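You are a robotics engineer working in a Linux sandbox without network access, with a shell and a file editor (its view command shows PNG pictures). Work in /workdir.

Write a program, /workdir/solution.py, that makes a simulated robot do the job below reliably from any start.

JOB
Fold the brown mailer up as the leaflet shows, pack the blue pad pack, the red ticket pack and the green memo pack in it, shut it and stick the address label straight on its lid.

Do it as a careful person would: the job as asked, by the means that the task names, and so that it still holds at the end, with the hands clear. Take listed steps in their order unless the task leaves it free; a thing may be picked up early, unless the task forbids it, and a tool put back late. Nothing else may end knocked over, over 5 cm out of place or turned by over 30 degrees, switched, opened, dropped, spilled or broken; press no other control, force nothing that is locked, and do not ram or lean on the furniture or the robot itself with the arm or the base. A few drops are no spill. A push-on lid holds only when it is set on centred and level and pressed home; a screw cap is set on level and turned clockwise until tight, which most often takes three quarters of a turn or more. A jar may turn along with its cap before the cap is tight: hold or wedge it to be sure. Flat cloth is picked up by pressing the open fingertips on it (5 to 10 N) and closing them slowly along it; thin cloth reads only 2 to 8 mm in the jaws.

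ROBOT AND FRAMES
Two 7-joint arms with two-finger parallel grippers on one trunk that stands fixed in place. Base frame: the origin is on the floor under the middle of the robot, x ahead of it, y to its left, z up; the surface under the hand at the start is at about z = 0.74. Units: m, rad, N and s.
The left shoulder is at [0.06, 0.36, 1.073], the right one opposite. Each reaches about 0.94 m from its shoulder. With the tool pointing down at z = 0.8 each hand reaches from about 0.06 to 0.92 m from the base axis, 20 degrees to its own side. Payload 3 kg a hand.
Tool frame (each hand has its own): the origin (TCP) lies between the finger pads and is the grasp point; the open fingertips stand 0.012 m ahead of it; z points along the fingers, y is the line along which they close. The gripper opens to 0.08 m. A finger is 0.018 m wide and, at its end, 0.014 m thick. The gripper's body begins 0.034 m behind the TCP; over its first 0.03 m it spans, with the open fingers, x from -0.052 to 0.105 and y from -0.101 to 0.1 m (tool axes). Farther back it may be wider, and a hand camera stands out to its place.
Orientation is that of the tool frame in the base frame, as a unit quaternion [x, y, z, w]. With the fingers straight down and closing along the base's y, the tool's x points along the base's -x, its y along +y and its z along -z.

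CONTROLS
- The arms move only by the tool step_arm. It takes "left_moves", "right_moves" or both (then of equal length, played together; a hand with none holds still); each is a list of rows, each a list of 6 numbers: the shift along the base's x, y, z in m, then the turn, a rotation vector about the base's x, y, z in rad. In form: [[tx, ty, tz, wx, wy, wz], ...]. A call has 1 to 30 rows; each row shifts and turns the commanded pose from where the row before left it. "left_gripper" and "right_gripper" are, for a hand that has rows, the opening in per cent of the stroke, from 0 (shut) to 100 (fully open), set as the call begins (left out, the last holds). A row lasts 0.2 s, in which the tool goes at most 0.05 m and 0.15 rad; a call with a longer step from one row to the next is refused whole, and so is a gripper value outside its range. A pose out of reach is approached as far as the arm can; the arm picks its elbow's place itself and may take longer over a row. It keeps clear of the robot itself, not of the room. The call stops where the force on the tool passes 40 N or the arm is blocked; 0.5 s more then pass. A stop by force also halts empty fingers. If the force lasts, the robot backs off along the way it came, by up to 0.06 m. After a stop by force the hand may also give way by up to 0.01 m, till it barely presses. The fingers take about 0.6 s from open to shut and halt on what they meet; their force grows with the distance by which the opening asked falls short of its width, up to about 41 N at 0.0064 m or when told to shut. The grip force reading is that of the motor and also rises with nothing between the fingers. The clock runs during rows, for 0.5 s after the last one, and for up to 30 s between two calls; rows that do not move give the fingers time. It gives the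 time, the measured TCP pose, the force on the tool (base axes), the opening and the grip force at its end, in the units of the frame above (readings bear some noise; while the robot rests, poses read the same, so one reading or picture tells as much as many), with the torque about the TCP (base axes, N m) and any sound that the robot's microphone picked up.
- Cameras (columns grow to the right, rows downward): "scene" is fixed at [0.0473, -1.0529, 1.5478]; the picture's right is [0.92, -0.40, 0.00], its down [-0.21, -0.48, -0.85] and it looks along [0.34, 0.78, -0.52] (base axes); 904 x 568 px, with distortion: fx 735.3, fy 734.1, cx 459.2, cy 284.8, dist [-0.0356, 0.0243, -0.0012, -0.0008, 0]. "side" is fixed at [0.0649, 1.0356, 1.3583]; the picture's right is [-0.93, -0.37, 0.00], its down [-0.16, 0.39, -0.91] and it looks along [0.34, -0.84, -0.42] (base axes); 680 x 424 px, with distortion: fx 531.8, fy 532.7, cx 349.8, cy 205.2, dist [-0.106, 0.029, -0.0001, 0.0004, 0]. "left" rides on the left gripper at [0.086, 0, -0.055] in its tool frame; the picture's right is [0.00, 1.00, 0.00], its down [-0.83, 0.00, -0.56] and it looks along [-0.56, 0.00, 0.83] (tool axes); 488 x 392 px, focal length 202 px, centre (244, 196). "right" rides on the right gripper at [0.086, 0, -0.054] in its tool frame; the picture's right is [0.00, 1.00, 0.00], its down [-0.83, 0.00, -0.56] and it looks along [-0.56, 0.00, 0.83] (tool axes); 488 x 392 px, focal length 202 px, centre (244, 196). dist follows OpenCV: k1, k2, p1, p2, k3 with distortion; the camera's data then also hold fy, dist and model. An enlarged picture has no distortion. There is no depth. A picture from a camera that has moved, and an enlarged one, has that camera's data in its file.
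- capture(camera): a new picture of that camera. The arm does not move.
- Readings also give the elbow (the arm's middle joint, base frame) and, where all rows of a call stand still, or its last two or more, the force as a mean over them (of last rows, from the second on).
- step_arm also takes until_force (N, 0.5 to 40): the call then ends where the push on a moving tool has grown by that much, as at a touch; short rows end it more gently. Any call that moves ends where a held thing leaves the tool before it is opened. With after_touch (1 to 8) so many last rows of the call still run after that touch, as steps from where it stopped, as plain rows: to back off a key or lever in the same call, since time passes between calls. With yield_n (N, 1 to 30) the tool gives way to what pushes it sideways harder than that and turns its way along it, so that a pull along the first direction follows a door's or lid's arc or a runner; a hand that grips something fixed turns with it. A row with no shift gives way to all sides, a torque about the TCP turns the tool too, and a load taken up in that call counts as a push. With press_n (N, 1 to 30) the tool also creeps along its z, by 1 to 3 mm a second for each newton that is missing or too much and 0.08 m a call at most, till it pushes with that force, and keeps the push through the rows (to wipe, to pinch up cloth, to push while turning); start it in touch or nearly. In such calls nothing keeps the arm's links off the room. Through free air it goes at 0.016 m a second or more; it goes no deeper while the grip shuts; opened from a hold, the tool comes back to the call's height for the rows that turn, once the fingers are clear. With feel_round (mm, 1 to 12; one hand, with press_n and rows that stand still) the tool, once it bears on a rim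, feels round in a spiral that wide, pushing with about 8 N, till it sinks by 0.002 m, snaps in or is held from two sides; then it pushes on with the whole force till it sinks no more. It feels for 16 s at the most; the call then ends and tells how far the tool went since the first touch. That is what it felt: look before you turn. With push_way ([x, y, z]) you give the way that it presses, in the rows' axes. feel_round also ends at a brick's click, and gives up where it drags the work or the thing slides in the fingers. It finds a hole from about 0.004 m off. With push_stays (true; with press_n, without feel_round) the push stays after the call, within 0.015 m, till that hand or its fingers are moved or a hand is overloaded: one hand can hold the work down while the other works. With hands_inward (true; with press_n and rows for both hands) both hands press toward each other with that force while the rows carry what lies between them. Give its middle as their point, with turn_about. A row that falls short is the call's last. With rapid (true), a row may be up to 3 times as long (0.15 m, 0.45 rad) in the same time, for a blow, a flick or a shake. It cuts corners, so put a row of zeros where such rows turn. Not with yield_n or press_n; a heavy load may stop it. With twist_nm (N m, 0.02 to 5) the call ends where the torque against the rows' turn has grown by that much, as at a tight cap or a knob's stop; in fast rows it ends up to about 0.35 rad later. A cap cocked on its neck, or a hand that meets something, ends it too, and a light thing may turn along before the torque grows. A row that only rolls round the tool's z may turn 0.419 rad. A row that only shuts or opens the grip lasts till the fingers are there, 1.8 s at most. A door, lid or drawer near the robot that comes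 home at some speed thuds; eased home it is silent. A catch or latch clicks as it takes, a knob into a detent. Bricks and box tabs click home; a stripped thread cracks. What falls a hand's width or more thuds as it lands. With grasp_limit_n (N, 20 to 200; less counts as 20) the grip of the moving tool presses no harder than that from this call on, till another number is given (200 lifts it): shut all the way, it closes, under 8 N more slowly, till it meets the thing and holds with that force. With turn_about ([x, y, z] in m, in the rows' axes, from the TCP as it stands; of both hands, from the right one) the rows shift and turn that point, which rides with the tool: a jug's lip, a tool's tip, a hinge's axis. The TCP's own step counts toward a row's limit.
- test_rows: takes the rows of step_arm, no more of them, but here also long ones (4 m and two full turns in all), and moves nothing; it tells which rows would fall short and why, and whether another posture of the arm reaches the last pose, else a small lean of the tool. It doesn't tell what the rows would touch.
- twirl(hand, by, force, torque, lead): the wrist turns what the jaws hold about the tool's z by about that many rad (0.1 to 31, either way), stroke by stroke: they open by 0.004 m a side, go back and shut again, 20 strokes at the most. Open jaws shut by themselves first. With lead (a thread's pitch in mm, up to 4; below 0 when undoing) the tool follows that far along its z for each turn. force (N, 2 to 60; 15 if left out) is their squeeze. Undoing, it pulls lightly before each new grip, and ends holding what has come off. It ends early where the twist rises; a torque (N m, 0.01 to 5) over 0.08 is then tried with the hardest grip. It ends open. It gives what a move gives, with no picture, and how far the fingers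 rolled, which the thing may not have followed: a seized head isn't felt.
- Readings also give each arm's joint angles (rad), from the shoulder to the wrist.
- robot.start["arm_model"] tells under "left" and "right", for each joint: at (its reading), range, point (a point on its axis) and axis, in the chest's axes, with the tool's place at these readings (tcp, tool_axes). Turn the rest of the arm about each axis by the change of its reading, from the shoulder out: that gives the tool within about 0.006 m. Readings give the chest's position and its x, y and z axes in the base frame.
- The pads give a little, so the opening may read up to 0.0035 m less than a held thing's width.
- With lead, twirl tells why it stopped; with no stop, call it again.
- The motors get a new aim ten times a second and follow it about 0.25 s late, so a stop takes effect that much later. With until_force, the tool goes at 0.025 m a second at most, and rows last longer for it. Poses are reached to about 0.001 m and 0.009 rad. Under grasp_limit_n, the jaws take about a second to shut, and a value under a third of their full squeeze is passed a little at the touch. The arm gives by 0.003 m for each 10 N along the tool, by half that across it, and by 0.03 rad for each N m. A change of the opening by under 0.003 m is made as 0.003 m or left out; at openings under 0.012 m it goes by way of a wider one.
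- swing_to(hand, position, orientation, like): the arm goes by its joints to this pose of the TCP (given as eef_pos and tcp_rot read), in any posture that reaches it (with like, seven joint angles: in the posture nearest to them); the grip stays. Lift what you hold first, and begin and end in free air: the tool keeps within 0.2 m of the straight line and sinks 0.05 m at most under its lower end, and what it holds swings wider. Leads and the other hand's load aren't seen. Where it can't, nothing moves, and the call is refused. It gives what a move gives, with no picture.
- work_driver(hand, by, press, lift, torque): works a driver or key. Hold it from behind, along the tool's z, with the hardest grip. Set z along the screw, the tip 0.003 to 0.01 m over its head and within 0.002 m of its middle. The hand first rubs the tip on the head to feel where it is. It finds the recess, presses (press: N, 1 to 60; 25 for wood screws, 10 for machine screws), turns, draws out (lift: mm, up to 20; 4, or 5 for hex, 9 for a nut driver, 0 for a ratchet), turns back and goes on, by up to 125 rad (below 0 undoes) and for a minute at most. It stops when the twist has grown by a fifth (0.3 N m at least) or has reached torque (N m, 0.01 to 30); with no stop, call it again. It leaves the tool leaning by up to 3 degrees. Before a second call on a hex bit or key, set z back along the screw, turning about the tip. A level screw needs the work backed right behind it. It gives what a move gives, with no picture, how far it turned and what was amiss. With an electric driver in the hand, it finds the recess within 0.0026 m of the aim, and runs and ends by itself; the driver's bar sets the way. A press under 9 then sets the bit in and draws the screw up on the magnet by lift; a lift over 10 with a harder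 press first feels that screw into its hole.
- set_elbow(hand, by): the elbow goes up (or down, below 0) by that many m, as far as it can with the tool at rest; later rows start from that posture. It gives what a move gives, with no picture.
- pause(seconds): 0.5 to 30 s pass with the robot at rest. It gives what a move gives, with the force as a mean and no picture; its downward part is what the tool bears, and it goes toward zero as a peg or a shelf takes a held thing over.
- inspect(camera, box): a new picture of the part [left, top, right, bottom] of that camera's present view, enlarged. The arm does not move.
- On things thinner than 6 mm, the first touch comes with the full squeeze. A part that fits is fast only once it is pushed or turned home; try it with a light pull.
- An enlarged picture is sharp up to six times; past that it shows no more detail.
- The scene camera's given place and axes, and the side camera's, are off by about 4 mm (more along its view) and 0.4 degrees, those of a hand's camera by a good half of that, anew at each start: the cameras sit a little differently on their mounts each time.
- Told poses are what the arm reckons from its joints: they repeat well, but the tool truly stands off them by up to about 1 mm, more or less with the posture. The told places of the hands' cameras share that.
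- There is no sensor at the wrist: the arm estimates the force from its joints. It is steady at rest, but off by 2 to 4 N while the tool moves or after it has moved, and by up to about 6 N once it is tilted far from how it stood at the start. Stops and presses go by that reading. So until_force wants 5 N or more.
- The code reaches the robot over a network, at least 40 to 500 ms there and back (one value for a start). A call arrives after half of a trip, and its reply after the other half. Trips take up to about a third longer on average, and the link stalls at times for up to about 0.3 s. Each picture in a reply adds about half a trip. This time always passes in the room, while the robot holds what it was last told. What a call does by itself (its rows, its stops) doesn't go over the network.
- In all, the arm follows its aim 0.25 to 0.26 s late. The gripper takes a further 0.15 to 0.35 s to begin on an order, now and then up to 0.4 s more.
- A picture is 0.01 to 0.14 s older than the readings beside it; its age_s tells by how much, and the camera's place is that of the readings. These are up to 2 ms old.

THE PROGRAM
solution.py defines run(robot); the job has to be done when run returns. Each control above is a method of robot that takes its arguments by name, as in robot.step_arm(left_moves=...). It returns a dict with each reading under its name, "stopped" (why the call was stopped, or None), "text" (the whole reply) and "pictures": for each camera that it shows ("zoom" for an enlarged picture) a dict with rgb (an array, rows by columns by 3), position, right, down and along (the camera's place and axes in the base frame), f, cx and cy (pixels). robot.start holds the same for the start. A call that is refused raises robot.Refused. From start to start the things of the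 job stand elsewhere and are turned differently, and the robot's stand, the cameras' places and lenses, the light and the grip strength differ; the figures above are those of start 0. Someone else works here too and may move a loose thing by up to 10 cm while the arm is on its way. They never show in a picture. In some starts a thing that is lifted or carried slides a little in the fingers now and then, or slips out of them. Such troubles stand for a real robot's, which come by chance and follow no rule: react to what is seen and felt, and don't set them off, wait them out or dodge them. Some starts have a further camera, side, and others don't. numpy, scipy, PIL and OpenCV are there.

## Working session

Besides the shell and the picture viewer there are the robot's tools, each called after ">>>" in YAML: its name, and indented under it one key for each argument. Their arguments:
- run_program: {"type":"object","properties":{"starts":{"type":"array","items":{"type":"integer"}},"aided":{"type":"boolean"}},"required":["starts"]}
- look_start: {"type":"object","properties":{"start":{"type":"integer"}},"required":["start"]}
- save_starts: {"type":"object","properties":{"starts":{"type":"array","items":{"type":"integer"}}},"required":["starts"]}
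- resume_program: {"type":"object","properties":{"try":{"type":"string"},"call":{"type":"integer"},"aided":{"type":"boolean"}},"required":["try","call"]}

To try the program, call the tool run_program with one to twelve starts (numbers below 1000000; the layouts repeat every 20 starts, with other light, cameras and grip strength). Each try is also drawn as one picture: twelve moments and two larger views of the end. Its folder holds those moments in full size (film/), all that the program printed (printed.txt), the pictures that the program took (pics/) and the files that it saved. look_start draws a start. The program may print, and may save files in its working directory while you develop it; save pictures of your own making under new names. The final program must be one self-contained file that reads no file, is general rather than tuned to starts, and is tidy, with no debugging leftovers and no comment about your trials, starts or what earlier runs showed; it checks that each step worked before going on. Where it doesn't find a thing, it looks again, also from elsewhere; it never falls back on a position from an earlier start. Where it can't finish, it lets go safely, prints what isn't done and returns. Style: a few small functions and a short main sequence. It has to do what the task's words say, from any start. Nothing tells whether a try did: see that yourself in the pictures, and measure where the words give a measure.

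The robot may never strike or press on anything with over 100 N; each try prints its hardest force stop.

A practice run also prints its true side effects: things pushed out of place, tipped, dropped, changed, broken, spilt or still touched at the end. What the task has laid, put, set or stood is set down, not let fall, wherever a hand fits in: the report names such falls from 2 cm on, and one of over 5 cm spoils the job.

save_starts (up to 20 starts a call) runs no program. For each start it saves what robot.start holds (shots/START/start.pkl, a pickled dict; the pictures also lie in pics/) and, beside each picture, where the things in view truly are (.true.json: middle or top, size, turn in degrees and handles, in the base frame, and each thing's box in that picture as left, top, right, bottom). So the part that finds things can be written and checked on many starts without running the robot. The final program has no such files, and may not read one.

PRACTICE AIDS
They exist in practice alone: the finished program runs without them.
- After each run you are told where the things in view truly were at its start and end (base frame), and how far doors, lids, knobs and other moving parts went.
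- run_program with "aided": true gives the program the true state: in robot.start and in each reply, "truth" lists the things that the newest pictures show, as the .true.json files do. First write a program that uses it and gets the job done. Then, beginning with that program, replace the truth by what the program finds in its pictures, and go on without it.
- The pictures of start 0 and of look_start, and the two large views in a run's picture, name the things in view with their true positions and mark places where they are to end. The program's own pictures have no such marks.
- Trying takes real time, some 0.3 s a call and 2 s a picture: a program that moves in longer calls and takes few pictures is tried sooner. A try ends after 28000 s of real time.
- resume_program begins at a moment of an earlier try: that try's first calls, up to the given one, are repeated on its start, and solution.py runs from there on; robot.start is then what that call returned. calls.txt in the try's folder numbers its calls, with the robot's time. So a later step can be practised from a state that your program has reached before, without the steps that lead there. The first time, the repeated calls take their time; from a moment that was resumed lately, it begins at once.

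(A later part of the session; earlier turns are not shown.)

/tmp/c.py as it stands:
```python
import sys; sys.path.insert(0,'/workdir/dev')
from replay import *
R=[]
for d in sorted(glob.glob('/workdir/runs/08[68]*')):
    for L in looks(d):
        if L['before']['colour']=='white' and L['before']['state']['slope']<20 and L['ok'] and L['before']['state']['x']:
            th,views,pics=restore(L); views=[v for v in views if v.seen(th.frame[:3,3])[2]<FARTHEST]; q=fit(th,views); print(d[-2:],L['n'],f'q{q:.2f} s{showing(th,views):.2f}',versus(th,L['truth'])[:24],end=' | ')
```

```bash
cd /workdir && cat src/d.py
```

```text
# --------------------------------------------------------------------- stages

PLACES = np.mgrid[330:620:12, -200:201:12, -30:31:7.5].reshape(3, -1).T
PACK_PLACES = np.mgrid[280:740:10, 100:520:10, -90:90:22.5].reshape(3, -1).T
PACK_SHIFTS = np.mgrid[-80:81:10, -80:81:10, :1].reshape(3, -1).T


def shifts(box):
    """The places that the mailer can be dragged to."""
    return box.place + np.mgrid[-150:151:4, -150:151:10, :1].reshape(3, -1).T


def crease(hand, stroke, fold, least, most):
    """Make a fold with the stroke, unless it is there already, and see that it stays within these angles."""
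    bench, box = hand.bench, hand.bench.mailer
    if least <= box.state[fold] <= most and not bench.rehearsing:
        return
    try:
        perform(hand, lambda: (stroke(hand, box), hand.park()))
    finally:
        box.expect(fold, (least + most) / 2)
    bench.locate(box)
    bench.check(least <= box.state[fold] <= most, f'the fold "{fold}" stands at {box.state[fold]:.0f} degrees')


def while_held(holder, hold, work, liked, **needs):
    """Take hold of the mailer, slide it to where there is room for the work, and do that."""
    bench, box = holder.bench, holder.bench.mailer
    bench.locate_all()
    place = bench.best_place(lambda: (hold(holder, box), work()), liked, PLACES, **needs)

    def action():
        hold(holder, box)
        carry(holder, box, **place)
        holder.other.park()
        bench.locate(box)
        work()

    perform(holder, action)


def drag_to(hand, top, work, liked, **needs):
    """Drag the mailer, by its face at the height `top`, to where there is room for the work."""
    bench, box = hand.bench, hand.bench.mailer
    bench.locate_all()
    for _ in range(5):
        place = bench.best_place(work, (*liked, box.state['yaw']), shifts(box), **needs)
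        if abs(place['x'] - box.state['x']) < 6 and abs(place['y'] - box.state['y']) < 25:
            return
        perform(hand, lambda: drag(hand, box, place, top))


def move_pack(hand, pack, put):
    """Pick the pack up, with whichever grip is easiest, and `put(along, tilt)` it somewhere, or else back."""
    def move(along, tilt):
        fetch(hand, pack, along, tilt)
        origin = dict(pack.state)
        try:
            put(along, tilt)
        except Trouble:
            if is_held(hand, pack):
                hand.rise(110)
                set_down(hand, pack, along, tilt, origin)
            raise
        hand.park()

    bench = hand.bench
    for _ in range(3):
        if bench.is_crowded(pack):
            place = bench.spare_place(pack, pack.place + PACK_SHIFTS)
            perform(hand, *[partial(drag_pack, hand, pack, place, across) for across in (V, -V)])
            bench.look(*bench.loose_packs)
    perform(hand, *[partial(move, along, tilt) for tilt in (15, 0, -15) for along in (U, -U)])


def make_room(bench):
    """Set aside the packs that lie where the mailer is going to be while it is still wide."""
    hand = bench.left
    bench.locate(*bench.packs)
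    bench.claimed = footprint([])
    bench.rehearse(lambda: (raise_front_wall(bench), raise_back_wall(bench), close_side(bench, hand)))
    for pack in bench.packs:
        if (grown(bench.claimed, 5) & footprint(pack.solids(pack.frame))).any():
            place = bench.spare_place(pack, PACK_PLACES)
            move_pack(hand, pack, lambda along, tilt: set_down(hand, pack, along, tilt, place))
            bench.locate(pack)
    bench.claimed = footprint([])


def raise_front_wall(bench):
    box, hand, holder = bench.mailer, bench.right, bench.left

    def pinned(u, force, stroke, least, most):
        pin(holder, box, u * U + 15 * holder.out, U, 42, -U, force)
        crease(hand, stroke, 'front', least, most)
        holder.rise(40)

    def work():
        hand.park()
        if box.state['front'] < 14:
            pinned(0, 12, lift_front_wall, 14, 48)
        pinned(33, 16, fold_front_wall, 68, 98)
        holder.park()

    drag_to(holder, CARD, lambda: (work(), hold_front(hand, box)), (460, 30))
    perform(holder, work)


def find_lie(bench):
    """With its back wall part way up, the mailer may rest on its base or have tipped over onto its lid."""
    box, views = bench.mailer, [hand.view() for hand in bench.hands]

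    def agreement(lie):
        trial = copy(box)
        trial.state = {**box.state, **lie}
        return fit(trial, views)

    box.fresh = []
    lies = [dict(back=fold, pitch=fold * (fold < 35)) for fold in (0, 8, 16, 24, 32, 42, 55, 68, 80)]
    box.state.update(max(lies, key=agreement))


def raise_back_wall(bench):
    box, hand, holder = bench.mailer, bench.left, bench.right

    def pin_side():
        release_front(holder, box)
        pin(holder, box, 180 * holder.out, holder.out, 24, holder.out, grip=50)

    def start():
        if box.state['back'] < 20:
            box.slack['back'] = 3
            break_back_crease(holder, box)
        reach_under_tuck(hand, box)
        box.expect('back', 38)
        pin_side()
        box.expect('back', 79)
        sweep_back_wall(hand, box)
        hand.park()

    def work():
        if box.state['back'] < 60:
            perform(hand, start)
            bench.locate(box)
            bench.check(box.state['back'] > 60, 'the back wall did not come up')
        else:
            pin_side()
        box.state['back'] = min(box.state['back'], 78)
        crease(hand, crease_back_wall, 'back', 79, 93)
        unpin(holder)

    if 'back' in box.slack:
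        find_lie(bench)
    if box.state['pitch'] > 4:
        perform(holder, lambda: (hold_front(holder, box), carry(holder, box, pitch=0), work()))
    else:
        while_held(holder, hold_front, work, (470, 20, 13))


def close_side(bench, hand):
    """Turn both ears in and roll the side wall over them."""
    box, holder, outer = bench.mailer, hand.other, f'{hand.name} outer'
    first = box.state[f'{holder.name} top'] < 45

    def back_ear(hand, box):
        carry(holder, box, pitch=20)
        fold_back_ear(hand, box)
        hand.park()
        carry(holder, box, pitch=0)
        box.expect('back', box.state['back'])

    def leave():
        release_front(holder, box)
        holder.park()

    def roll():
        clicks, locked = bench.clicks, False
        try:
            (raise_side if box.state[outer] < 25 else catch_side)(hand, box)
            squeeze_side(hand, box)
            if not first:
                leave()
            locked = (bench.clicks > clicks and is_seated(hand, box)) or lock_side(hand, box)
        finally:
            for fold in SIDE_FOLDS:
                if locked:
                    box.fix(f'{hand.name} {fold}', 90)
                else:
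                    box.expect(f'{hand.name} {fold}', 55)
        leave_side(hand, box)
        bench.check(locked, f'the {hand.name} side wall did not lock')

    def work():
        crease(hand, back_ear, f'{hand.name} back ear', 60, 120)
        crease(hand, fold_front_ear, f'{hand.name} front ear', 60, 120)
        if first and box.state[outer] < 25:
            perform(hand, lambda: (nudge_back_wall(hand, box), hand.park()))
        perform(hand, roll)
        if first:
            leave()

    if box.state[outer] != 90:
        while_held(holder, hold_front, work, (525, 20 - 40 * hand.sign, -3 + 4 * hand.sign))
    for ear in ('front ear', 'back ear'):
        box.fix(f'{hand.name} {ear}', 90)
    box.state.update(front=89, back=89)
    box.slack.update(lid=3, tuck=4)


def fold_lid_flaps(bench, hand):
    """Fold the hand's wing in; after the second wing, lay the lid back."""
    box, holder = bench.mailer, hand.other

    def lay_back(hand, box):
        open_lid(hand, box)
        box.expect('tuck', 60)

    def work():
        crease(hand, fold_wing, f'{hand.name} wing', 60, 124)
        box.fix(f'{hand.name} wing', 92)
        if box.state[f'{holder.name} wing'] > 45:
            crease(hand, lay_back, 'lid', -75, -39)
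        release_side(holder, box)
        holder.park()

    while_held(holder, hold_side, work, (510, 40 * hand.sign, -7 * hand.sign))


def put_in(hand, pack, floor):
    bench, box = hand.bench, hand.bench.mailer

    def put(_, tilt):
        stow(hand, box, pack, floor, tilt)
        bench.check(hand.sees(pack), f'the {pack.name} is not in the mailer')

    bench.locate(box, others=[pack])
    move_pack(hand, pack, put)


def pack_up(bench):
    box, hand, holder = bench.mailer, bench.left, bench.right

    def leave():
        release_front(hand, box)
        hand.park()
        if bench.rehearsing:
            pin_rim(holder, box)
            lower_lid(hand, box)

    def work():
        pin_rim(holder, box)
        for count, pack in enumerate(bench.packs):
            if not pack.state['z']:
                put_in(hand, pack, CARD + count * PACK_HEIGHT)
        unpin(holder)

    while_held(hand, hold_front, leave, (500, -30, 0), pack_room=85)
    perform(holder, work)


def shut_lid(bench):
    box, hand, holder = bench.mailer, bench.left, bench.right

    def shut(hand, box):
        tuck_in(hand, box)
        box.fix('tuck', 90)

    def work():
        pin_rim(holder, box)
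        bench.locate(box)
        if box.state['lid'] < -39:
            perform(hand, lambda: (nudge_wing(hand, box), hand.park()))
        if box.state['lid'] < 60:
            crease(hand, lower_lid, 'lid', 16, 50)
        crease(hand, shut, 'lid', 86, 96)
        unpin(holder)

    bench.locate(box)
    perform(holder, work)


def firm_sides(bench):
    """Press the side walls' tops level again, since pinching them eases the tabs up in their slots."""
    box = bench.mailer
    for hand in bench.hands:
        perform(hand, lambda: (pin(hand, box, 80 * hand.out + 72 * H, U, 0, hand.out, 16, 0), unpin(hand)))


def bring_label(bench):
    """Peel the label off, lay it straight on the lid and tack it there."""
    box, label, hand, helper = bench.mailer, bench.label, bench.right, bench.left

    def carry_over():
        hand.go(corner_grip(label_spot(box), HOVER + 60 * H), step=20)
        bench.locate(box)
        hand.go(corner_grip(label_spot(box), HOVER), step=12, wait=2)

    def lay():
        frame = straighten_label(hand, label, box)
        lay_label(hand, frame)
        label.put(label_spot(box))
        hand.has_label = False
        tack_label(helper, label.frame)
        leave_label(hand, frame)
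        hand.park()
        unpin(helper)

    def stick():
        carry_over()
        perform(helper, lay)

    def bring():
        peel(hand, label)
        bench.check(not helper.sees(label), 'the label stays on its feeder')
        hand.has_label = True
        stick()

    if hand.has_label:
        stick()
    elif label.state['z'] == LABEL_HEIGHT:
        bench.locate(box, label)
        apron = placed(label.frame, prism(oblong(-140, 0, -200, 60), 0, 0))
        drag_to(helper, RIM, lambda: (carry_over(), lay_label(hand, label_spot(box))), (500, 0), keep_off=[apron])
        perform(hand, bring)


def press_label(bench):
    box, label, hand = bench.mailer, bench.label, bench.left
    bench.locate(box, label)
    perform(hand, lambda: (smooth_label(hand, label.frame), hand.park()))
    bench.locate(box, label)
    shift, turn = twist(label.frame, label_spot(box))
    bench.check(np.abs(shift).max() < 15 and abs(turn[2]) < 5, 'the label is not straight on the lid')
    bench.check(box.state['lid'] > 86, 'the lid has come open')


STAGES = [
    ('find the things', Bench.survey),
    ('make room', make_room),
    ('raise the front wall', raise_front_wall),
    ('raise the back wall', raise_back_wall),
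    ('close the left side', lambda bench: close_side(bench, bench.left)),
    ('close the right side', lambda bench: close_side(bench, bench.right)),
    ('fold the right wing', lambda bench: fold_lid_flaps(bench, bench.right)),
    ('fold the left wing and the tuck', lambda bench: fold_lid_flaps(bench, bench.left)),
    ('put the packs in', pack_up),
    ('shut the lid', shut_lid),
    ('press the side walls home', firm_sides),
    ('lay the label on the lid', bring_label),
    ('press the label down', press_label),
]


def succeeds(bench, name, stage):
    """Try a stage up to eight times; each try takes up what is left of it."""
    for _ in range(8):
        try:
            stage(bench)
            return True
        except Trouble as trouble:
            print(f'{name}: {trouble}')
            bench.let_go()
    return False


def run(robot):
    bench = Bench(robot)
    for index, (name, stage) in enumerate(STAGES):
        if not succeeds(bench, name, stage):
            bench.right.has_label = False
            bench.let_go()
            print('not done:', '; '.join(name for name, _ in STAGES[index:]))
            return
    print('done')
```

```bash
cd /workdir && sed -n 1,400p src/c.py
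```

```text
class Bench:
    """The robot, the table and what is known of the things on it."""

    def __init__(self, robot):
        self.robot, self.readings, self.clicks, self.script = robot, robot.start, 0, None
        self.hands = self.right, self.left = Hand(self, 'right', -1), Hand(self, 'left', 1)
        self.mailer = Thing('brown mailer', 'brown', mailer_panels())
        self.mailer.state['x'], self.mailer.slack['pitch'] = 450, 0.5
        self.packs = [Pack('blue pad pack', 'blue', 120, 52), Pack('red ticket pack', 'red', 100, 50),
                      Pack('green memo pack', 'green', 85, 55)]
        self.label = Thing('address label', 'white', LABEL_PANELS)
        self.label.state['z'] = LABEL_HEIGHT
        self.views = self.table = self.clutter = self.claimed = None
        self.last_moved = self.right

    @property
    def rehearsing(self):
        return self.script is not None

    @property
    def loose_packs(self):
        return [pack for pack in self.packs if not pack.state['z']]

    def call(self, control, **arguments):
        try:
            self.readings = getattr(self.robot, control)(**arguments)
        except self.robot.Refused as refusal:
            raise Trouble(f'{control} refused: {refusal}')
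        self.clicks += 'click' in self.readings['text']
        return self.readings

    def check(self, condition, complaint):
        if not (condition or self.rehearsing):
            raise Trouble(complaint)

    def rehearse(self, action):
        """The action's script: (hand, pose, whether the hand may take a new posture there), step by step."""
        actors = [*self.hands, self.mailer, self.label, *self.packs]
        saved = [{key: copy(value) if isinstance(value, dict) else value for key, value in vars(actor).items()}
                 for actor in actors]
        outer, self.script = self.script, []
        action()
        script, self.script = self.script, outer
        for actor, attributes in zip(actors, saved):
            vars(actor).update(attributes)
        return script

    def recognise(self, thing, views):
        """Fit the thing where it is expected; if little of it shows there, see if it shows far better elsewhere."""
        expected, found, least = dict(thing.state), None, 0.22
        for anywhere in (False, True):
            if anywhere:
                search(thing, views, GRID[::2, ::2][self.table[::2, ::2]])
            near = [view for view in views if view.seen(thing.frame[:3, 3])[2] < FARTHEST]
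            if near and fit(thing, near) > 0.55 and showing(thing, near) > least:
                found, least = dict(thing.state), showing(thing, near) + 0.3
            thing.state.update(expected)
            if least > 0.7:
                break
        if found:
            thing.state.update(found)
            thing.fresh = []
        return bool(found)

    def look(self, *things):
        """Look at the things from where the hands are; returns those that are not seen."""
        if self.rehearsing:
            return []
        self.views = [hand.view() for hand in self.hands]
        return [thing for thing in things if not self.recognise(thing, self.views)]

    def locate(self, *things, others=()):
        """Find the things, from more places if need be; the others are only noted where they show."""
        missing = [thing for thing in self.look(*things, *others) if thing in things]
        for hand in self.hands[::-1]:
            for stand in (lambda: hand.look_at(missing[0]), hand.look_down):
                if missing and hand.parked:
                    stand()
                    self.views.append(hand.view())
                    hand.park()
                    missing = [thing for thing in missing if not self.recognise(thing, self.views)]
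        if missing:
            raise Trouble(f'cannot find the {missing[0].name}')

    def locate_all(self):
        """Find the mailer and the loose packs; one that shows between its walls has got in already."""
        self.locate(self.mailer, others=self.loose_packs)
        for pack in self.loose_packs:
            if (np.abs(placed(np.linalg.inv(self.mailer.frame), pack.frame[:3, 3])[:2]) < (BASE_U, BASE_V)).all():
                pack.state['z'] = CARD

    def survey(self):
        """Find the table and the things, and learn from the flat blank how the cameras sit."""
        views = []
        for hand in self.hands:
            hand.mount[:] = 0
            hand.look_down()
            views.append(hand.view())
        self.table = footprint([GRID[bare_table(views)]])
        search(self.mailer, views, GRID[::2, ::2][self.table[::2, ::2]])
        self.check(fit(self.mailer, views) > 0.3, f'cannot find the {self.mailer.name}')
        close_ups = []
        for hand in self.hands:
            hand.travel(self.mailer.tool(160 * hand.out + 50 * H, -H, hand.out), grip=80)
            close_ups.append(hand.view())
            hand.park()
            views.append(hand.view())
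        agreement = fit(self.mailer, views + close_ups, [hand.mount for hand in self.hands])
        self.check(agreement > 0.7, f'cannot find the {self.mailer.name}')
        self.table, bare = footprint([GRID[bare_table(views)]]), bare_table(views, 'table')
        for thing in (*self.packs, self.label):
            if not self.recognise(thing, views):
                self.locate(thing)
        known = footprint([solid for thing in (self.mailer, *self.packs) for solid in thing.solids(thing.frame)])
        known = grown(known, 7) | grown(footprint([placed(self.label.frame, FEEDER)]), 15)
        self.clutter = grown(shrunk(shrunk(self.table, 5) & ~bare & ~known, 5), 5)

    def under_packs(self, but=None):
        return footprint([pack.solids(pack.frame)[0] for pack in self.loose_packs if pack is not but])

    def best_place(self, action, liked, places, pack_room=0, keep_off=()):
        """The one of the places (x, y, yaw) for the mailer, near the liked one, with room for the action.

        In a rehearsal, packs can still be set aside; the room that is needed is then noted in `claimed`.
        """
        box, script = self.mailer, self.rehearse(action)
        own = filled(box.solids(np.eye(4)))
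        cost, hands = (((places - liked) / (50, 70, 15)) ** 2).sum(1), []
        for hand in {hand for hand, _, _ in script}:
            poses = np.linalg.inv(box.frame) @ [pose for mover, pose, _ in script if mover is hand]
            hands += [np.c_[placed(pose, HAND_BALLS[:, :3]), HAND_BALLS[:, 3]] for pose in poses]
            cost += 0.02 * hand.arm.stretch(poses, places) ** 2
        hands = np.concatenate(hands)

        def crowding(mask, top):
            on_the_way = [lack(mask, own, top, box.place + share * (places - box.place), 0) for share in (0.3, 0.6)]
            return (np.array([lack(mask, np.r_[own, hands], top, places, 15), *on_the_way]) ** 2).sum(0)

        cost += np.minimum(0.05 * crowding(self.under_packs(), PACK_HEIGHT + 5), 3 if self.rehearsing else np.inf)
        cost += 0.1 * crowding(footprint([placed(self.label.frame, FEEDER)]), LABEL_HEIGHT + 12)
        cost += 0.05 * crowding(self.clutter, TALL)
        cost += lack(self.table, hands, -3, places, 11) ** 2
        if box.state['front'] > 45:
            cost += lack(~self.table, own[np.abs(own[:, 1]) < 200], CARD, places, 12) ** 2
        if pack_room:
            cost += 0.02 * lack(self.under_packs(), own, np.inf, places, pack_room) ** 2
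        if len(keep_off):
            cost += 0.05 * lack(footprint(keep_off), own, np.inf, places, 0) ** 2
        best = places[cost.argmin()]
        if self.rehearsing:
            way = box.place + np.linspace(0, 1, 8)[:, None] * (best - box.place)
            self.claimed |= covered(own, PACK_HEIGHT + 5, way) | covered(hands, PACK_HEIGHT + 5, best[None])
        return dict(zip(('x', 'y', 'yaw'), best))

    def is_crowded(self, pack):
        """Whether another pack lies under this one, or where the fingers would go."""
        u, v = pack.length / 2, pack.width / 2 + 14
        return (footprint([placed(pack.frame, prism(oblong(-u, u, -v, v), 0, 0))]) & self.under_packs(but=pack)).any()

    def spare_place(self, pack, places):
        """The one of the places for the pack, outside the claimed room, where it is easy to pick up again."""
        own = filled(pack.solids(np.eye(4)))
        cost = (((places - pack.place) / (120, 120, 120)) ** 2).sum(1)
        cost += 0.01 * self.left.arm.stretch(tool(60 * H, -H, U)[None], places, least=320) ** 2
        others, mailer = self.under_packs(but=pack), footprint(self.mailer.solids(self.mailer.frame))
        for mask, wanted, weight in ((self.claimed, 28, 0.05), (self.clutter, 90, 0.05), (others, 35, 0.05),
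                                     (others, 24, 5), (mailer, 12, 5), (~self.table, 15, 0.05), (~self.table, 5, 50)):
            cost += weight * lack(mask, own, np.inf, places, wanted) ** 2
        return dict(zip(('x', 'y', 'yaw'), places[cost.argmin()]))

    def let_go(self):
        """Open the hands and take them clear, the working one first; one that is hemmed in tries again.

        A hand that carries the label keeps it, since it can't be put down anywhere else.
        """
        for attempt, hand in enumerate(2 * [self.last_moved, self.last_moved.other]):
            try:
                if not (hand.parked or hand.has_label):
                    if attempt > 1:
                        self.call('set_elbow', hand=hand.name, by=0.1)
                    hand.aim = hand.measured()
                    hand.grip(max(40, 1000 * hand.reading('gripper_width')))
                    hand.rise(60)
                    hand.park()
            except Trouble as trouble:
                print(trouble)
        self.mailer.state['pitch'] = 0.0


def perform(hand, *ways):
    """Act in the easiest of the ways, after the parked hand has taken the best posture for it."""
    if hand.bench.rehearsing:
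        hand.bench.script.append((hand, hand.aim, True))
        ways[0]()
    else:
        ways[hand.take_posture([hand.bench.rehearse(way) for way in ways])]()


def approach(hand, thing, pose, grip, height=200, play=4, leash=np.inf):
    """Go to `pose()` beside a loose thing; follow it if it has moved by more than `play`, but not beyond `leash`."""
    for _ in range(4):
        before = thing.place
        hand.travel(pose(), grip, height)
        if hand.bench.look(thing):
            hand.park()
            hand.bench.locate(thing)
        elif np.abs(thing.place - before).max() < play:
            return
        hand.bench.check(np.linalg.norm((thing.place - before)[:2]) < leash, f'the {thing.name} has been moved')
    raise Trouble(f'the {thing.name} does not stay in place')


# ------------------------------------------------ holding and moving the mailer

def pin(hand, box, point, toward, tilt, x, force=28, grip=72):
    """Press the fingertips on a flat panel, with the hand leaning out of the way."""
    def pose():
        return box.tool(point + CARD * H, lean(toward, tilt), x, (9 * np.sign(toward @ x), 0, 12))

    approach(hand, box, lambda: rigid(30 * H) @ pose(), grip, play=14)
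    hand.touch(pose())
    hand.press(force)


def unpin(hand):
    hand.rise(40)
    hand.park()


def slide(hand, thing, place):
    """Shift the thing under the fingertips that touch it; it lags behind them by about a fifth."""
    shift = np.array([place['x'] - thing.state['x'], place['y'] - thing.state['y'], 0])
    hand.go(wait=4, press_n=12, push_way=[0, 0, -1])
    hand.go(rigid(1.2 * shift) @ hand.aim, step=4, press_n=12, push_way=[0, 0, -1])
    thing.state.update(place)
    unpin(hand)
    hand.bench.locate(thing)


def drag(hand, box, place, top):
    approach(hand, box, lambda: box.tool((10, 0, top + 25), -H, -U), 72)
    hand.touch(box.tool((10, 0, top), -H, -U))
    slide(hand, box, place)


def front_grip(hand, box, fold, back=0):
    grip = tool(FRONT_CREASE + 58 * hand.out + (52 + back) * H, lean(hand.out, 20), hand.out)
    return box.frame @ about(FRONT_CREASE, (fold - 90) * V) @ grip


def hold_front(hand, box):
    """Pinch the front wall and stand it upright."""
    approach(hand, box, lambda: front_grip(hand, box, box.state['front'], 50), 44)
    hand.go(front_grip(hand, box, box.state['front']), step=15)
    hand.grip(0)
    hand.bench.check(hand.holds(0.5, 6), 'missed the front wall')
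    hand.go(*[front_grip(hand, box, fold) for fold in np.linspace(box.state['front'], 90, 4)], step=8)
    box.state['front'] = 90


def release_front(hand, box):
    hand.grip(50)
    hand.go(front_grip(hand, box, 85, 60), step=20)


def side_grip(hand, box, back=0):
    fingers = lean(-U, 25)
    return box.tool(-29.5 * U + 80 * hand.out + 62 * H - back * fingers, fingers, -U)


def hold_side(hand, box):
    approach(hand, box, lambda: side_grip(hand, box, 60), 40, height=270)
    hand.go(side_grip(hand, box), step=15)
    hand.grip(0)
    hand.bench.check(hand.holds(4, 14), 'missed the side wall')


def release_side(hand, box):
    hand.grip(40)
    hand.go(side_grip(hand, box, 70), step=20)


def pin_rim(hand, box):
    """Press on the outer edge of a side wall, which leaves the inside and the lid's way free."""
    def pose():
        return box.tool(-8 * U + 80 * hand.out + 77.7 * H, lean(hand.out, 38), hand.out, (-9, 0, 12))

    approach(hand, box, lambda: moved(pose(), box.frame[:3, :3] @ (30 * hand.out + 12 * H)), 0)
    hand.touch(pose())
    hand.press(22)


def carry(hand, box, step=12, **goal):
    """Bring the held mailer to a new place, pitch or fold of its front wall."""
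    def front_wall():
        return box.frame @ about(FRONT_CREASE, box.state['front'] * V)

    grip, start, poses = np.linalg.inv(front_wall()) @ hand.aim, dict(box.state), []
    for share in np.linspace(0, 1, 9)[1:]:
        box.state.update({key: start[key] + share * (end - start[key]) for key, end in goal.items()})
        poses.append(front_wall() @ grip)
    hand.go(*poses, step=step)
    hand.bench.check(hand.holds(0.5, 14), f'the {box.name} slipped out of the fingers')


# -------------------------------------------------------------------- folding

def on_panel(crease, flat, fold, reach, off=MID):
    """A point `reach` along a panel that is folded up from `flat`, and `off` behind its middle."""
    return crease + reach * arc(flat, H, fold) + off * arc(flat, H, fold - 90)


def resting(point, normal, z, x, y=0, half=13.5):
    """The tool pose whose fingertip, centred on the tool's `y`, rests on a plane through the point."""
    axes = tool(point, z, x)[:3, :3]
    return tool(point + normal * (np.abs(normal @ axes) @ (9, half, 0)), z, x, (0, y, 12))


def under_front(hand, box, fold, reach, tilt, depth=2):
    point = on_panel(FRONT_CREASE + 35 * hand.out, -U, fold, reach)
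    return box.tool(point, lean(-U, tilt), -U, (-9, 0, depth))


def lift_front_wall(hand, box):
    """Feel for the edge of the overhanging wall and lift it far enough to break its crease."""
    def at(fold, reach):
        return under_front(hand, box, fold, reach, min(14 + fold / 4, 24))

    hand.travel(at(20, 90), 0)
    hand.go(at(0, 84), at(0, 76), step=10)
    hand.go(at(0, 66), step=1, wait=0, until_force=6)
    hand.other.press(12)
    if not hand.bench.rehearsing:
        felt = twist(at(0, 70), hand.aim)[0] * (1, 1, 0)
        box.put(rigid(np.clip(felt, -4, 4)) @ box.frame)
    hand.go(*[at(fold, 69) for fold in range(4, 40, 5)], step=4, wait=0)
    hand.go(*[at(fold, 68) for fold in (45, 52, 60)], step=8)
    hand.go(at(45, 70), at(30, 72), at(30, 90), step=15)


def fold_front_wall(hand, box):
    """Get under the lifted wall and bend it well past upright."""
    def at(*where):
        return under_front(hand, box, *where)

    hand.travel(at(25, 95, 16), 0)
    hand.go(at(12, 82, 16), *[at(fold, 66, min(14 + fold / 4, 24)) for fold in range(12, 76, 7)], step=8, wait=0)
    hand.go(*[at(fold, 58, 23, 12) for fold in (*range(85, 136, 10), 143)], step=6, wait=50)
    hand.go(*[at(fold, 60, 20, 12) for fold in (130, 110, 90, 70)], at(55, 70, 20, 12), at(65, 130, 10, 12), step=20)


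def break_back_crease(holder, box):
    """Swing the base up against the pinned back wall, which leaves the lid standing off the table."""
    hand, front = holder.other, box.state['front']
    pin(hand, box, 100 * U + 52 * hand.out, U, 36, -U, force=20, grip=30)
    carry(holder, box, step=15, pitch=64, front=front - 40)
    carry(holder, box, step=15, pitch=20, front=front - 12)
    hand.go(moved(hand.aim, 60 * hand.out + 200 * H), step=20)
    hand.reckon()
    carry(holder, box, step=15, pitch=0, front=front)


def under_tuck(hand, box, fold, v=67.5):
    point = on_panel(BACK_CREASE + v * hand.out, U, fold, 190, 17)
    return box.tool(point, lean(hand.out, 55), -hand.out, (0, 0, -3))


def reach_under_tuck(hand, box):
    hand.travel(under_tuck(hand, box, 20, 100), 0, height=150)
    hand.go(*[under_tuck(hand, box, fold) for fold in (20, 32, 38)], step=15)


def sweep_back_wall(hand, box):
    """With a finger under the tuck's side edge, take the lid and the back wall over."""
    hand.go(*[under_tuck(hand, box, fold) for fold in (44, 52, *range(60, 131, 10), 136, 142)], step=20, wait=50)
    hand.go(*[under_tuck(hand, box, fold) for fold in (130, 115, 100, 85, 70)], under_tuck(hand, box, 68, 190))


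def crease_back_wall(hand, box):
    """Push on the back wall itself, so that it stays upright."""
    def at(fold):
        point = on_panel(BACK_CREASE + 35 * hand.out, U, fold, 60)
        return box.frame @ resting(point, arc(U, H, fold - 90), lean(U, np.clip(130 - fold, 5, 50)), U)

    behind_lid = (235 * np.cos(np.radians(box.state['back'])) - 4) * U + 40 * H
    behind_lid = moved(at(66), box.frame[:3, :3] @ behind_lid)
    hand.travel(behind_lid, 0, height=290)
    above = upright(moved(behind_lid, 195 * H))
    hand.go(*map(at, (66, 78, 90, 100, 110)), step=8)
    hand.go(*map(at, (120, 128, 134, 140, 144, 148)), step=4, wait=50)
    hand.go(*map(at, (135, 120, 105, 90, 75, 66)), behind_lid, above, step=20)


def nudge_back_wall(hand, box):
    """Tip the standing lid forward: the back ears pass the side wall's top only from an upright back wall."""
    def at(fold, reach=215):
        return box.tool(on_panel(BACK_CREASE + 45 * hand.out, U, fold, reach, 10.5), -H, -U)
```

```bash
cd /workdir && cat runs/114_start181/printed.txt; echo; cat runs/114_start190/printed.txt; wc -l runs/114_start181/calls.txt runs/114_start190/calls.txt
```

```text
make room: the red ticket pack is not in the fingers
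fold the left wing and the tuck: right hand: stopped in row 3 (right hand): the force on the tool passed its limit at 54 N (the readings are from after the stop); the commanded pose is now the measured one
fold the left wing and the tuck: right hand: stopped in row 3 (right hand): the force on the tool passed its limit at 50 N (the readings are from after the stop); the commanded pose is now the measured one
fold the left wing and the tuck: right hand: stopped in row 3 (right hand): the force on the tool passed its limit at 48 N (the readings are from after the stop); the commanded pose is now the measured one
fold the left wing and the tuck: right hand: stopped in row 3 (right hand): the force on the tool passed its limit at 61 N (the readings are from after the stop); the commanded pose is now the measured one
fold the left wing and the tuck: right hand: stopped in row 3 (right hand): the force on the tool passed its limit at 58 N (the readings are from after the stop); the commanded pose is now the measured one
fold the left wing and the tuck: right hand: stopped in row 3 (right hand): the force on the tool passed its limit at 48 N (the readings are from after the stop); the commanded pose is now the measured one
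fold the left wing and the tuck: right hand: stopped in row 3 (right hand): the force on the tool passed its limit at 57 N (the readings are from after the stop); the commanded pose is now the measured one
fold the left wing and the tuck: right hand: stopped in row 3 (right hand): the force on the tool passed its limit at 47 N (the readings are from after the stop); the commanded pose is now the measured one
not done: fold the left wing and the tuck; put the packs in; shut the lid; press the side walls home; lay the label on the lid; press the label down

shut the lid: the fold "lid" stands at 29 degrees
shut the lid: the fold "lid" stands at 47 degrees
shut the lid: the fold "lid" stands at 46 degrees
shut the lid: the fold "lid" stands at 45 degrees
shut the lid: the fold "lid" stands at 48 degrees
shut the lid: the fold "lid" stands at 51 degrees
shut the lid: the fold "lid" stands at 49 degrees
shut the lid: the fold "lid" stands at 48 degrees
not done: shut the lid; press the side walls home; lay the label on the lid; press the label down
  413 runs/114_start181/calls.txt
  619 runs/114_start190/calls.txt
 1032 total
```

View /workdir/runs/114_start181/film.png

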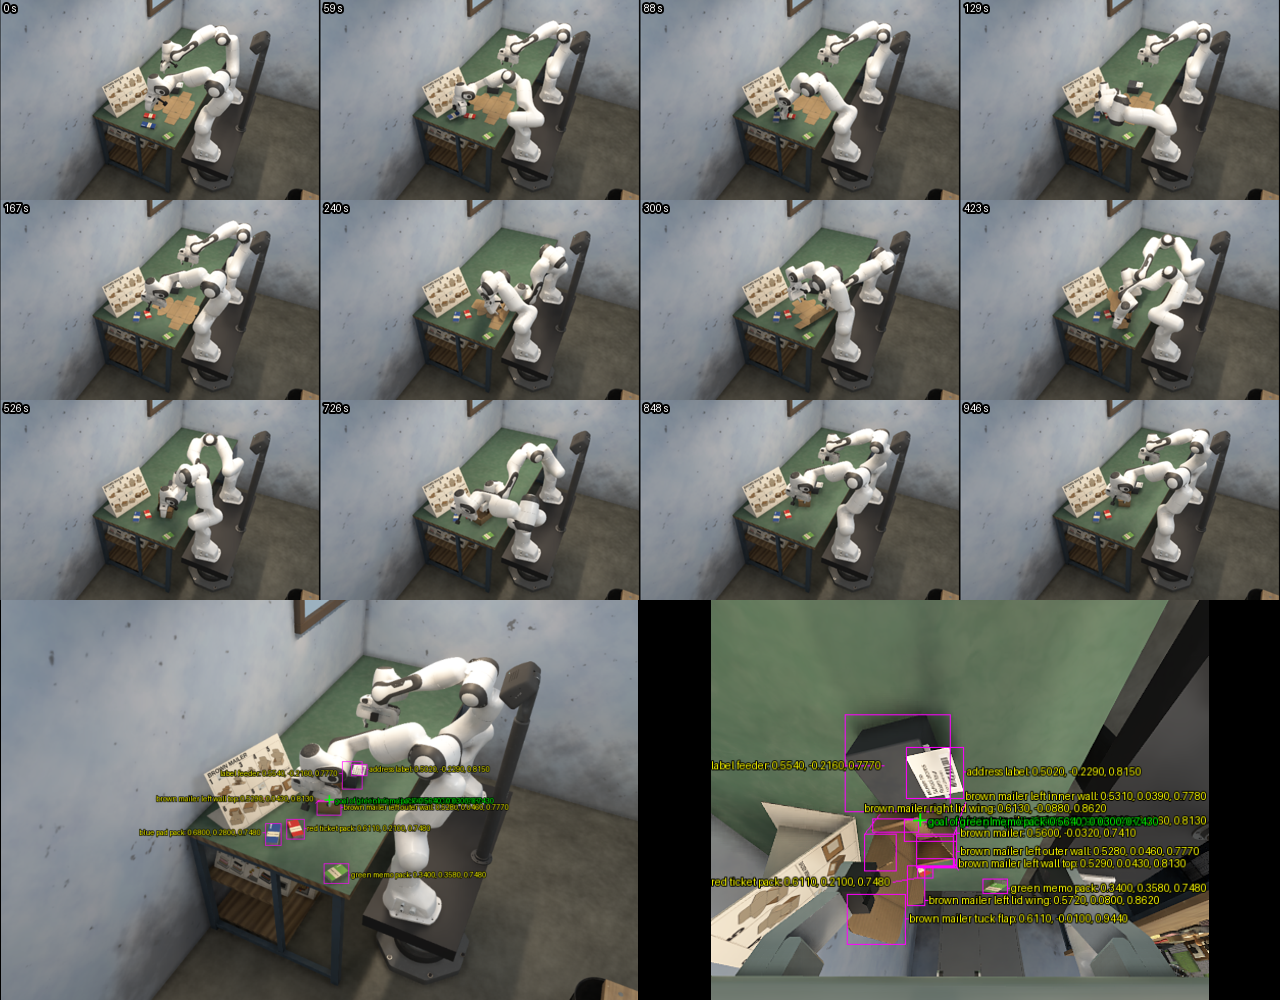

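```bash
cd /workdir && sed -n 400,759p src/c.py
```

```text
    hand.travel(at(55), 0, height=270)
    hand.go(*map(at, (65, 75, 85, 100)), step=15, wait=4)
    hand.go(*map(at, (85, 75, 70)), at(70, 260), step=20)


def fold_front_ear(hand, box):
    def at(fold, reach=36):
        behind = arc(-U, hand.out, fold)
        point = -BASE_U * U + EAR_V * hand.out + 38 * H + reach * arc(hand.out, U, fold)
        point += behind * (MID + np.abs(behind) @ (9, 6.75, 0))
        return box.tool(point, -H, -U, (0, -42.75 * hand.sign, 12))

    hand.travel(at(-15), 72)
    hand.go(*map(at, (*range(0, 136, 15), 145, 152)), step=8, wait=25)
    hand.go(*map(at, (130, 110, 90, 70)), at(70, 100), step=20)


def fold_back_ear(hand, box):
    """Hook the ear from behind with one finger, the hand leaning clear of the standing lid."""
    def at(fold, tilt, height=42, du=0, dv=0):
        behind = arc(U, hand.out, fold)
        thick = 9 / np.cos(np.radians(tilt)) + max(0, 60 - height) * np.tan(np.radians(tilt)) * (fold < 90)
        point = (BASE_U + du) * U + (EAR_V + dv) * hand.out + height * H + 38 * arc(hand.out, -U, fold)
        point += behind * (MID + np.abs(behind) @ (thick, 6.75, 0))
        x = arc(-U, -H, tilt)
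        fingers = turned(lean(-U, tilt), x * hand.sign * 18 * np.clip(1.5 - fold / 60, 0.3, 1))
        return box.tool(point, fingers, x, (0, -42.75 * hand.sign, 12))

    hand.travel(at(0, 40, 70, -25, 20), 72)
    hand.go(at(0, 40, 49, -10, 20), at(0, 40, 49, 20, 20), at(0, 40, 49, 20), step=10)
    hand.go(at(0, 40, 48), at(15, 40, 47), at(30, 38, 45), at(45, 36, 44), at(60, 33), at(75, 28),
            at(90, 25, 40, 2), at(105, 25, 38, 4), at(120, 25, 38, 7), at(135, 28, 38, 10),
            at(145, 30, 38, 13), at(153, 30, 38, 16), step=8, wait=25)
    hand.go(*[at(fold, 25, 40, 5) for fold in (130, 110, 90, 75)], at(75, 20, 100, -20), step=20)


def on_side(hand, outer, top, inner, reach):
    """A point on the outside of the inner wall, for these three folds of the side."""
    crease = (BASE_V * hand.out + MID * H + WALL * arc(hand.out, H, outer)
              + WALL_TOP * arc(hand.out, H, outer + top))
    return on_panel(crease, hand.out, outer + top + inner, reach)


def raise_side(hand, box):
    """The holder tips the mailer to let a finger under the side, which then stands it up and bends it in."""
    holder, out = hand.other, hand.out

    def under(point, tilt, depth):
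        return box.tool(point + 25 * U, lean(out, tilt), out, (-9, 0, depth))

    def against(folds, reach, tilt, yaw=90, u=0, opened=False):
        fingers = lean(out, tilt)
        x = turned(arc(out, -H, tilt), -hand.sign * yaw * fingers)
        finger = (-38.75 * hand.sign, 6.75) if opened else ()
        return box.frame @ resting(on_side(hand, *folds, reach) + u * U, arc(out, H, sum(folds) - 90),
                                   fingers, x, *finger)

    level, far = holder.aim, BASE_V if box.state[f'{holder.name} top'] > 45 else 230
    tip = about(-far * out, hand.sign * np.degrees(28 / (230 + far)) * U)
    hand.travel(under(on_side(hand, 0, 0, 0, 90) + 28 * H, 20, -6), 0)
    holder.go(box.frame @ tip @ np.linalg.inv(box.frame) @ level, step=6, wait=2)
    hand.go(under(on_side(hand, 0, 0, 0, 68) + 28 * H, 20, -6), under(on_side(hand, 7, 7, 6, 67), 24, -6), step=6)
    holder.go(level, step=4)
    hand.go(*[under(on_side(hand, outer, 7, 6, 67), 30, -6) for outer in range(12, 37, 6)],
            *[under(on_side(hand, outer, 7, 6, 67), 19 + 0.3 * outer, 0) for outer in range(42, 61, 6)], step=10)
    hand.go(against((70, 7, 6), 54, 28, 0, 20),
            *[against((76, 7, 6), 52, 25, yaw) for yaw in (20, 40, 60, 75, 90)], step=10)
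    hand.go(against((76, 7, 6), 52, 25, opened=True), wait=0)
    hand.grip(64)
    hand.go(*[against((outer, top, 9), 50, 25, opened=True)
              for outer, top in ((84, 8), (90, 12), (90, 30), (90, 45), (90, 58))],
            *[against((90, top, 10), 46, 20, u=7, opened=True) for top in (70, 82, 92)], step=8)


def astride(hand, box, tilt, opening, height, depth=12, off=0):
    """One finger on each side of the side wall, the outer one `off` from it."""
    point = 7 * U + (85 + off) * hand.out + height * H
    return box.tool(point, lean(hand.out, tilt), -U, (0, hand.sign * opening / 2, depth))


def catch_side(hand, box):
    """Push a side wall that has sprung back upright again."""
    hand.travel(astride(hand, box, 35, 64, 70, off=58), 64)
    hand.go(astride(hand, box, 35, 64, 46, off=48), astride(hand, box, 35, 64, 52), step=6)


def squeeze_side(hand, box):
    """Bend the inner wall down between the closing fingers."""
    for top, inner, tilt in ((105, 12, 12), (108, 25, 5), (108, 38, -3)):
        point = on_side(hand, 90, top, inner, 40)
        opening = (85 - point @ hand.out) / np.cos(np.radians(tilt))
        hand.go(box.tool(point + 7 * U, lean(hand.out, tilt), -U, (0, -hand.sign * opening / 2, 12)), step=6)
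        hand.grip(opening)
    hand.go(astride(hand, box, -13, 34, 50, -6), step=6)
    for opening, grip in ((28, 28), (22, 22), (19, 0)):
        hand.go(astride(hand, box, -13, opening, 50, -6), grip=grip, step=2, wait=3)


def is_seated(hand, box):
    """Feel for the side wall's top with the palm; it lies lower once the tab is in its slot."""
    hand.go(astride(hand, box, 0, 10, 32), grip=13, step=6, wait=4)
    hand.go(astride(hand, box, 0, 10, 17), step=1.5, wait=0, until_force=18)
    return hand.aim[2, 3] < astride(hand, box, 0, 10, 29)[2, 3]


def lock_side(hand, box):
    """Press the inner wall's tab home with the palm; True if it has clicked or is felt to be seated.

    Shut fingers steer the tab over the slot while the palm is off, but only loose ones let it sink in.
    They must not let go of a wall that is home while they push, or the palm would drop on it.
    """
    bench, clicks = hand.bench, hand.bench.clicks
    for force in (22, 26, 28, 30, 30):
        hand.go(astride(hand, box, 0, 10, 30.5), step=6, wait=2)
        hand.grip(0, grasp_limit_n=20)
        hand.go(wait=8, press_n=force)
        jolted = bench.clicks == clicks and hand.go(grip=13, wait=12, press_n=force)
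        hand.reckon()
        hand.rise(12, step=4)
        if bench.clicks > clicks or (jolted and force > 22):
            break
    return is_seated(hand, box) or bench.clicks > clicks


def leave_side(hand, box):
    hand.go(astride(hand, box, 0, 10, 42), grip=40, step=6, wait=3)
    hand.go(box.tool(80 * hand.out + 130 * H, -H, -U))
    hand.park()


def on_lid(back, reach, off=0):
    """A point `reach` up the lid, which leans back by `back`, and `off` its middle toward the inside."""
    return 52.6 * U + 72.4 * H + reach * arc(H, U, back) + off * arc(-U, H, back)


def on_tuck(back, tuck_back, reach, off=0):
    return on_lid(back, LID) + reach * arc(H, U, tuck_back) + off * arc(-U, H, tuck_back)


def fold_wing(hand, box):
    """Sweep the wing in with one finger; the lid gives way backward as it goes."""
    def at(fold, back, side_tilt=0, tilt=-10, height=52, reach=48):
        behind = arc(U, hand.out, fold)
        point = on_lid(back, height) + WING_V * hand.out
        across = reach * arc(hand.out, -U, fold) + behind * (MID + np.abs(behind) @ (9, 6.75, 0))
        x = arc(-U, H, tilt)
        fingers = turned(lean(U, tilt), x * hand.sign * side_tilt)
        return box.tool(point + turned(across, back * V), fingers, x, (0, -42.75 * hand.sign, 12))

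    hand.travel(at(-12, 12, 25, 18, 45, 100), 72, height=270)
    hand.go(at(-20, 15, 25, 18, 40, 52), step=15)
    hand.go(at(0, 0, 25, 16, 40), at(10, -5, 25, 14, 40), at(22, -5, 25, 12, 40), at(35, -3, 25, 8, 40),
            at(50, 0, 25, 0, 42), at(65, 3, 25, -6, 44), at(80, 6, 25, -10, 46), at(95, 9, 22, -10, 48),
            at(110, 12, 12, -10, 50), at(125, 16, 4), at(137, 20), at(145.5, 24), step=8, wait=8)
    hand.go(at(135, 16), at(120, 10, 6, -8), at(100, 8, 15, -5), at(75, 8, 25, 0), at(70, 8, 25, 0, 52, 100), step=20)


def open_lid(hand, box):
    """Take the tuck and lay the lid back, clear of the packs' way; the upright tuck is folded by that."""
    def at(back, tuck_back, reach=46):
        return box.tool(on_tuck(back, tuck_back, reach) + 25 * hand.out, lean(U, tuck_back), hand.out)

    start = 90 - box.state['back'] - box.state['lid']
    hand.travel(at(start, start - box.state['tuck'], 80), 60, height=270)
    hand.go(at(start, start - box.state['tuck']), step=15)
    hand.grip(0)
    hand.bench.check(hand.holds(0.5, 6), 'missed the tuck')
    hand.go(*[at(back, -back / 10) for back in (*range(10, 91, 10), 97, 104)], step=12, wait=4)
    hand.go(*[at(back, 2 - back / 10) for back in (95, 85, 75, 65)], step=15)
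    hand.grip(60)
    hand.go(at(65, -4, 110), step=20)


def nudge_wing(hand, box):
    """Tip the wing of the open lid inward, in case it has been brushed outward, where it would catch on the rim."""
    def at(v):
        return box.tool(on_lid(90 - box.state['back'] - box.state['lid'], 45, 45) + v * hand.out, -H, -U)

    hand.travel(at(112), 0, height=230)
    hand.go(at(62), at(85), step=6)
    hand.go(at(112))


def lower_lid(hand, box):
    """Push the lid forward from behind, so that the wings go in."""
    def at(back, reach=84):
        point = on_lid(back, reach, -MID) + 35 * hand.out
        return box.tool(point, lean(U, np.clip(back / 3, 0, 16)), -U, (9, 0, 12))

    hand.travel(box.tool(182 * U + 35 * hand.out + 100 * H, -H, -U), 0, height=230)
    hand.go(*map(at, range(80, -77, -12)), step=15, wait=3)
    hand.go(*map(at, (-60, -45, -30, -15)), at(-10, 125), step=15)


def tuck_in(hand, box):
    """With one finger on the lid and one on the tuck, steer the tuck behind the front wall and shut the lid."""
    def at(point, tilt, y=-29):
        return box.tool(point + 15 * hand.out, lean(-U, tilt), hand.out, (0, hand.sign * y, 12))

    def bent(lid, tuck, tilt):
        return at(on_tuck(-lid, -lid - tuck, 43, -MID), tilt)

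    hand.travel(bent(10, 50, 0), 58, height=240)
    hand.go(bent(24, 58, 0), bent(34, 62, 4), bent(40, 68, 8), bent(43, 80, 14), bent(45, 92, 18),
            bent(47, 104, 18), bent(50, 115, 18), bent(55, 116, 18), bent(60, 115, 18), step=8)
    hand.go(at(-42 * U + 80 * H, 12), at(-47 * U + 80 * H, 6), at(-54 * U + 79 * H, 0), step=4, turn=3)
    hand.go(at(4 * U + 79 * H, 0, 40), grip=80, step=6, wait=3)
    hand.go(at(4 * U + 72 * H, 0, 40), step=2, wait=4)
    hand.rise(40)


# ------------------------------------------------------------- packs and label

def pack_grip(frame, pack, up, along, tilt):
    """Fingers across the pack toward its end `along`, with the hand leaning that way by `tilt`."""
    return frame @ tool(pack.off_middle * along + (PACK_GRIP + up) * H, lean(along, tilt), along)


def is_held(hand, pack):
    return hand.holds(pack.width - 6, pack.width + 3)


def check_held(hand, pack):
    hand.bench.check(is_held(hand, pack), f'the {pack.name} is not in the fingers')


def drag_pack(hand, pack, place, across):
    """Feel for the pack, which may lean on another, and slide it to the place."""
    hand.travel(pack.tool(55 * H, -H, across), 30, height=230)
    hand.touch(pack.tool(PACK_HEIGHT * H, -H, across), above=35)
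    slide(hand, pack, place)


def fetch(hand, pack, along, tilt):
    def at(up):
        return pack_grip(pack.frame, pack, up, along, tilt)

    approach(hand, pack, lambda: at(37), pack.width + 14, height=230, leash=25)
    hand.go(at(0), step=8)
    hand.go(grip=0, wait=7, grasp_limit_n=20)
    hand.go(at(30), step=10)
    check_held(hand, pack)


def set_down(hand, pack, along, tilt, place):
    pack.state.update(place)
    hand.travel(pack_grip(pack.frame, pack, 30, along, tilt), height=0)
    check_held(hand, pack)
    hand.go(pack_grip(pack.frame, pack, 1, along, tilt), step=5, until_force=12)
    hand.grip(pack.width + 14)
    hand.rise(50)


def stow(hand, box, pack, floor, tilt):
    """Lower the held pack to `floor`; where the fingers don't fit so far down, slant it to let its far end rest."""
    rise = (LOWEST_TIP - PACK_GRIP - floor) / (pack.length / 2 + pack.off_middle)
    slant = about(-pack.length / 2 * hand.out, np.clip(np.degrees(np.arcsin(rise)), 0, tilt + 16) * hand.sign * U)

    def at(height, aside=3.5):
        return pack_grip(box.frame @ rigid(aside * hand.out + height * H) @ slant, pack, 0, hand.out, tilt)

    too_near_to_turn = max(235 - placed(np.linalg.inv(box.frame), hand.aim[:3, 3]) @ hand.out, 0)
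    hand.go(moved(hand.aim, box.frame[:3, :3] @ (too_near_to_turn * hand.out)), step=20, wait=0)
    hand.travel(at(30, 215), height=0)
    hand.go(at(90 + floor / 1.5, 175), at(90 + floor / 1.5), step=20)
    check_held(hand, pack)
    hand.go(at(floor + 1), step=5, until_force=18)
    hand.bench.check(hand.aim[2, 3] < at(floor + 25)[2, 3], f'the {pack.name} does not go in')
    pack.put(box.frame @ rigid(floor * H, 90 * H))
    hand.grip(pack.width + 8)
    hand.go(at(110), step=12)


def corner_grip(frame, shift, pitch=28, roll=0):
    """The label's front right corner between the fingers, which come from the right."""
    fingers = turned(lean(-V, 90 - pitch), roll * V)
    return frame @ tool(LABEL_CORNER + shift - 9 * fingers, fingers, turned(-U, roll * V))


def peel(hand, label):
    """Peel the label from a corner; pulled by its middle it would lift the feeder."""
    approach(hand, label, lambda: corner_grip(label.frame, (-12, -32, 12)), 26, height=170)
    hand.go(corner_grip(label.frame, (0, -26, 0)), corner_grip(label.frame, (0, 0, -6)), step=6, wait=2)
    hand.go(grip=0, wait=7, grasp_limit_n=200)
    way = (((0, 0, -1), 8), ((0, 1, 4), 16), ((1, 3, 10), 22), ((3, 6, 18), 25), ((5, 11, 30), 25),
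           ((8, 17, 45), 25), ((10, 22, 85), 25))
    hand.go(*[corner_grip(label.frame, shift, roll=roll) for shift, roll in way], step=3, turn=4.5)
    hand.go(corner_grip(label.frame, (0, 22, 110)), step=15)
    hand.reckon()


def label_spot(box):
    return box.frame @ rigid(RIM * H - 20 * V)


def hanging_label(viewer, label, expected):
    """The frame of the label in the other hand, judged by its free half."""
    hanging = Thing(label.name, label.colour, label.panels)
    hanging.put(expected)
    hanging.state['slope'] = LABEL_SAG
    hanging.slack.update(z=1, slope=2)
    held_half = placed(expected @ about(LABEL_CORNER, -LABEL_SAG * U), prism(oblong(-70, 70, -110, -8), 0, 1))
    for _ in range(3):
        if viewer.bench.recognise(hanging, [viewer.view([held_half])]):
            return rigid((*hanging.place[:2], expected[2, 3]), hanging.state['yaw'] * H)
        viewer.rise(20)
    raise Trouble('the label is not in the fingers')


def straighten_label(hand, label, box):
    """See how the label hangs over the lid and turn it straight; returns the frame for the grip.

    This has to come before the label touches the lid, where it begins to stick.
    """
    frame = label_spot(box)
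    wanted = frame @ rigid(HOVER, -LAYING_TURN * H)
    hand.other.travel(frame @ tool(85 * V + 115 * H, -H, V), 80)
    for _ in range(0 if hand.bench.rehearsing else 4):
        found = hanging_label(hand.other, label, wanted)
        shift, turn = twist(found, wanted)
        if np.linalg.norm(shift) < 3 and abs(turn[2]) < 0.8:
            break
        frame = wanted @ np.linalg.inv(found) @ frame
        hand.go(corner_grip(frame, HOVER), step=5)
    return frame


def lay_label(hand, frame):
    """Lower the held label until its free end lies on the lid."""
    hand.go(corner_grip(frame, (0, 6.7, 34)), corner_grip(frame, (0, 6.7, 26)), corner_grip(frame, (0, 2, 10)),
            corner_grip(frame, (0, 0.5, 4), 45), step=2, turn=4.5, wait=2)


def tack_label(hand, spot):
    """Dab the label's free part down and keep a finger on it."""
    def at(u, v, up=0):
        return spot @ tool((u, v, up), lean(hand.out, 30), hand.out, (9, 0, 12))

    hand.travel(at(16, 50, 36), 0, height=170)
    for u, v in ((16, 34), (-16, 34)):
        hand.touch(at(u, v), force=7)
        hand.rise(10)
    hand.touch(at(0, 26), force=7)
    hand.press(10)


def leave_label(hand, frame):
    hand.grip(8)
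    hand.go(*[corner_grip(frame, (0, v, up), 45) for v, up in ((-5, 10), (-14, 19), (-35, 42))], step=3)
    hand.go(corner_grip(frame, (0, -120, 130), 45))


def smooth_label(hand, spot):
    hand.travel(spot @ tool(45 * H, -H, -U))
    for opening in (50, 19, 0):
        hand.grip(opening)
        for u in (20, 0, -20):
            hand.touch(spot @ tool(u * U, -H, -U), above=10, force=7)
            hand.rise(14)
```

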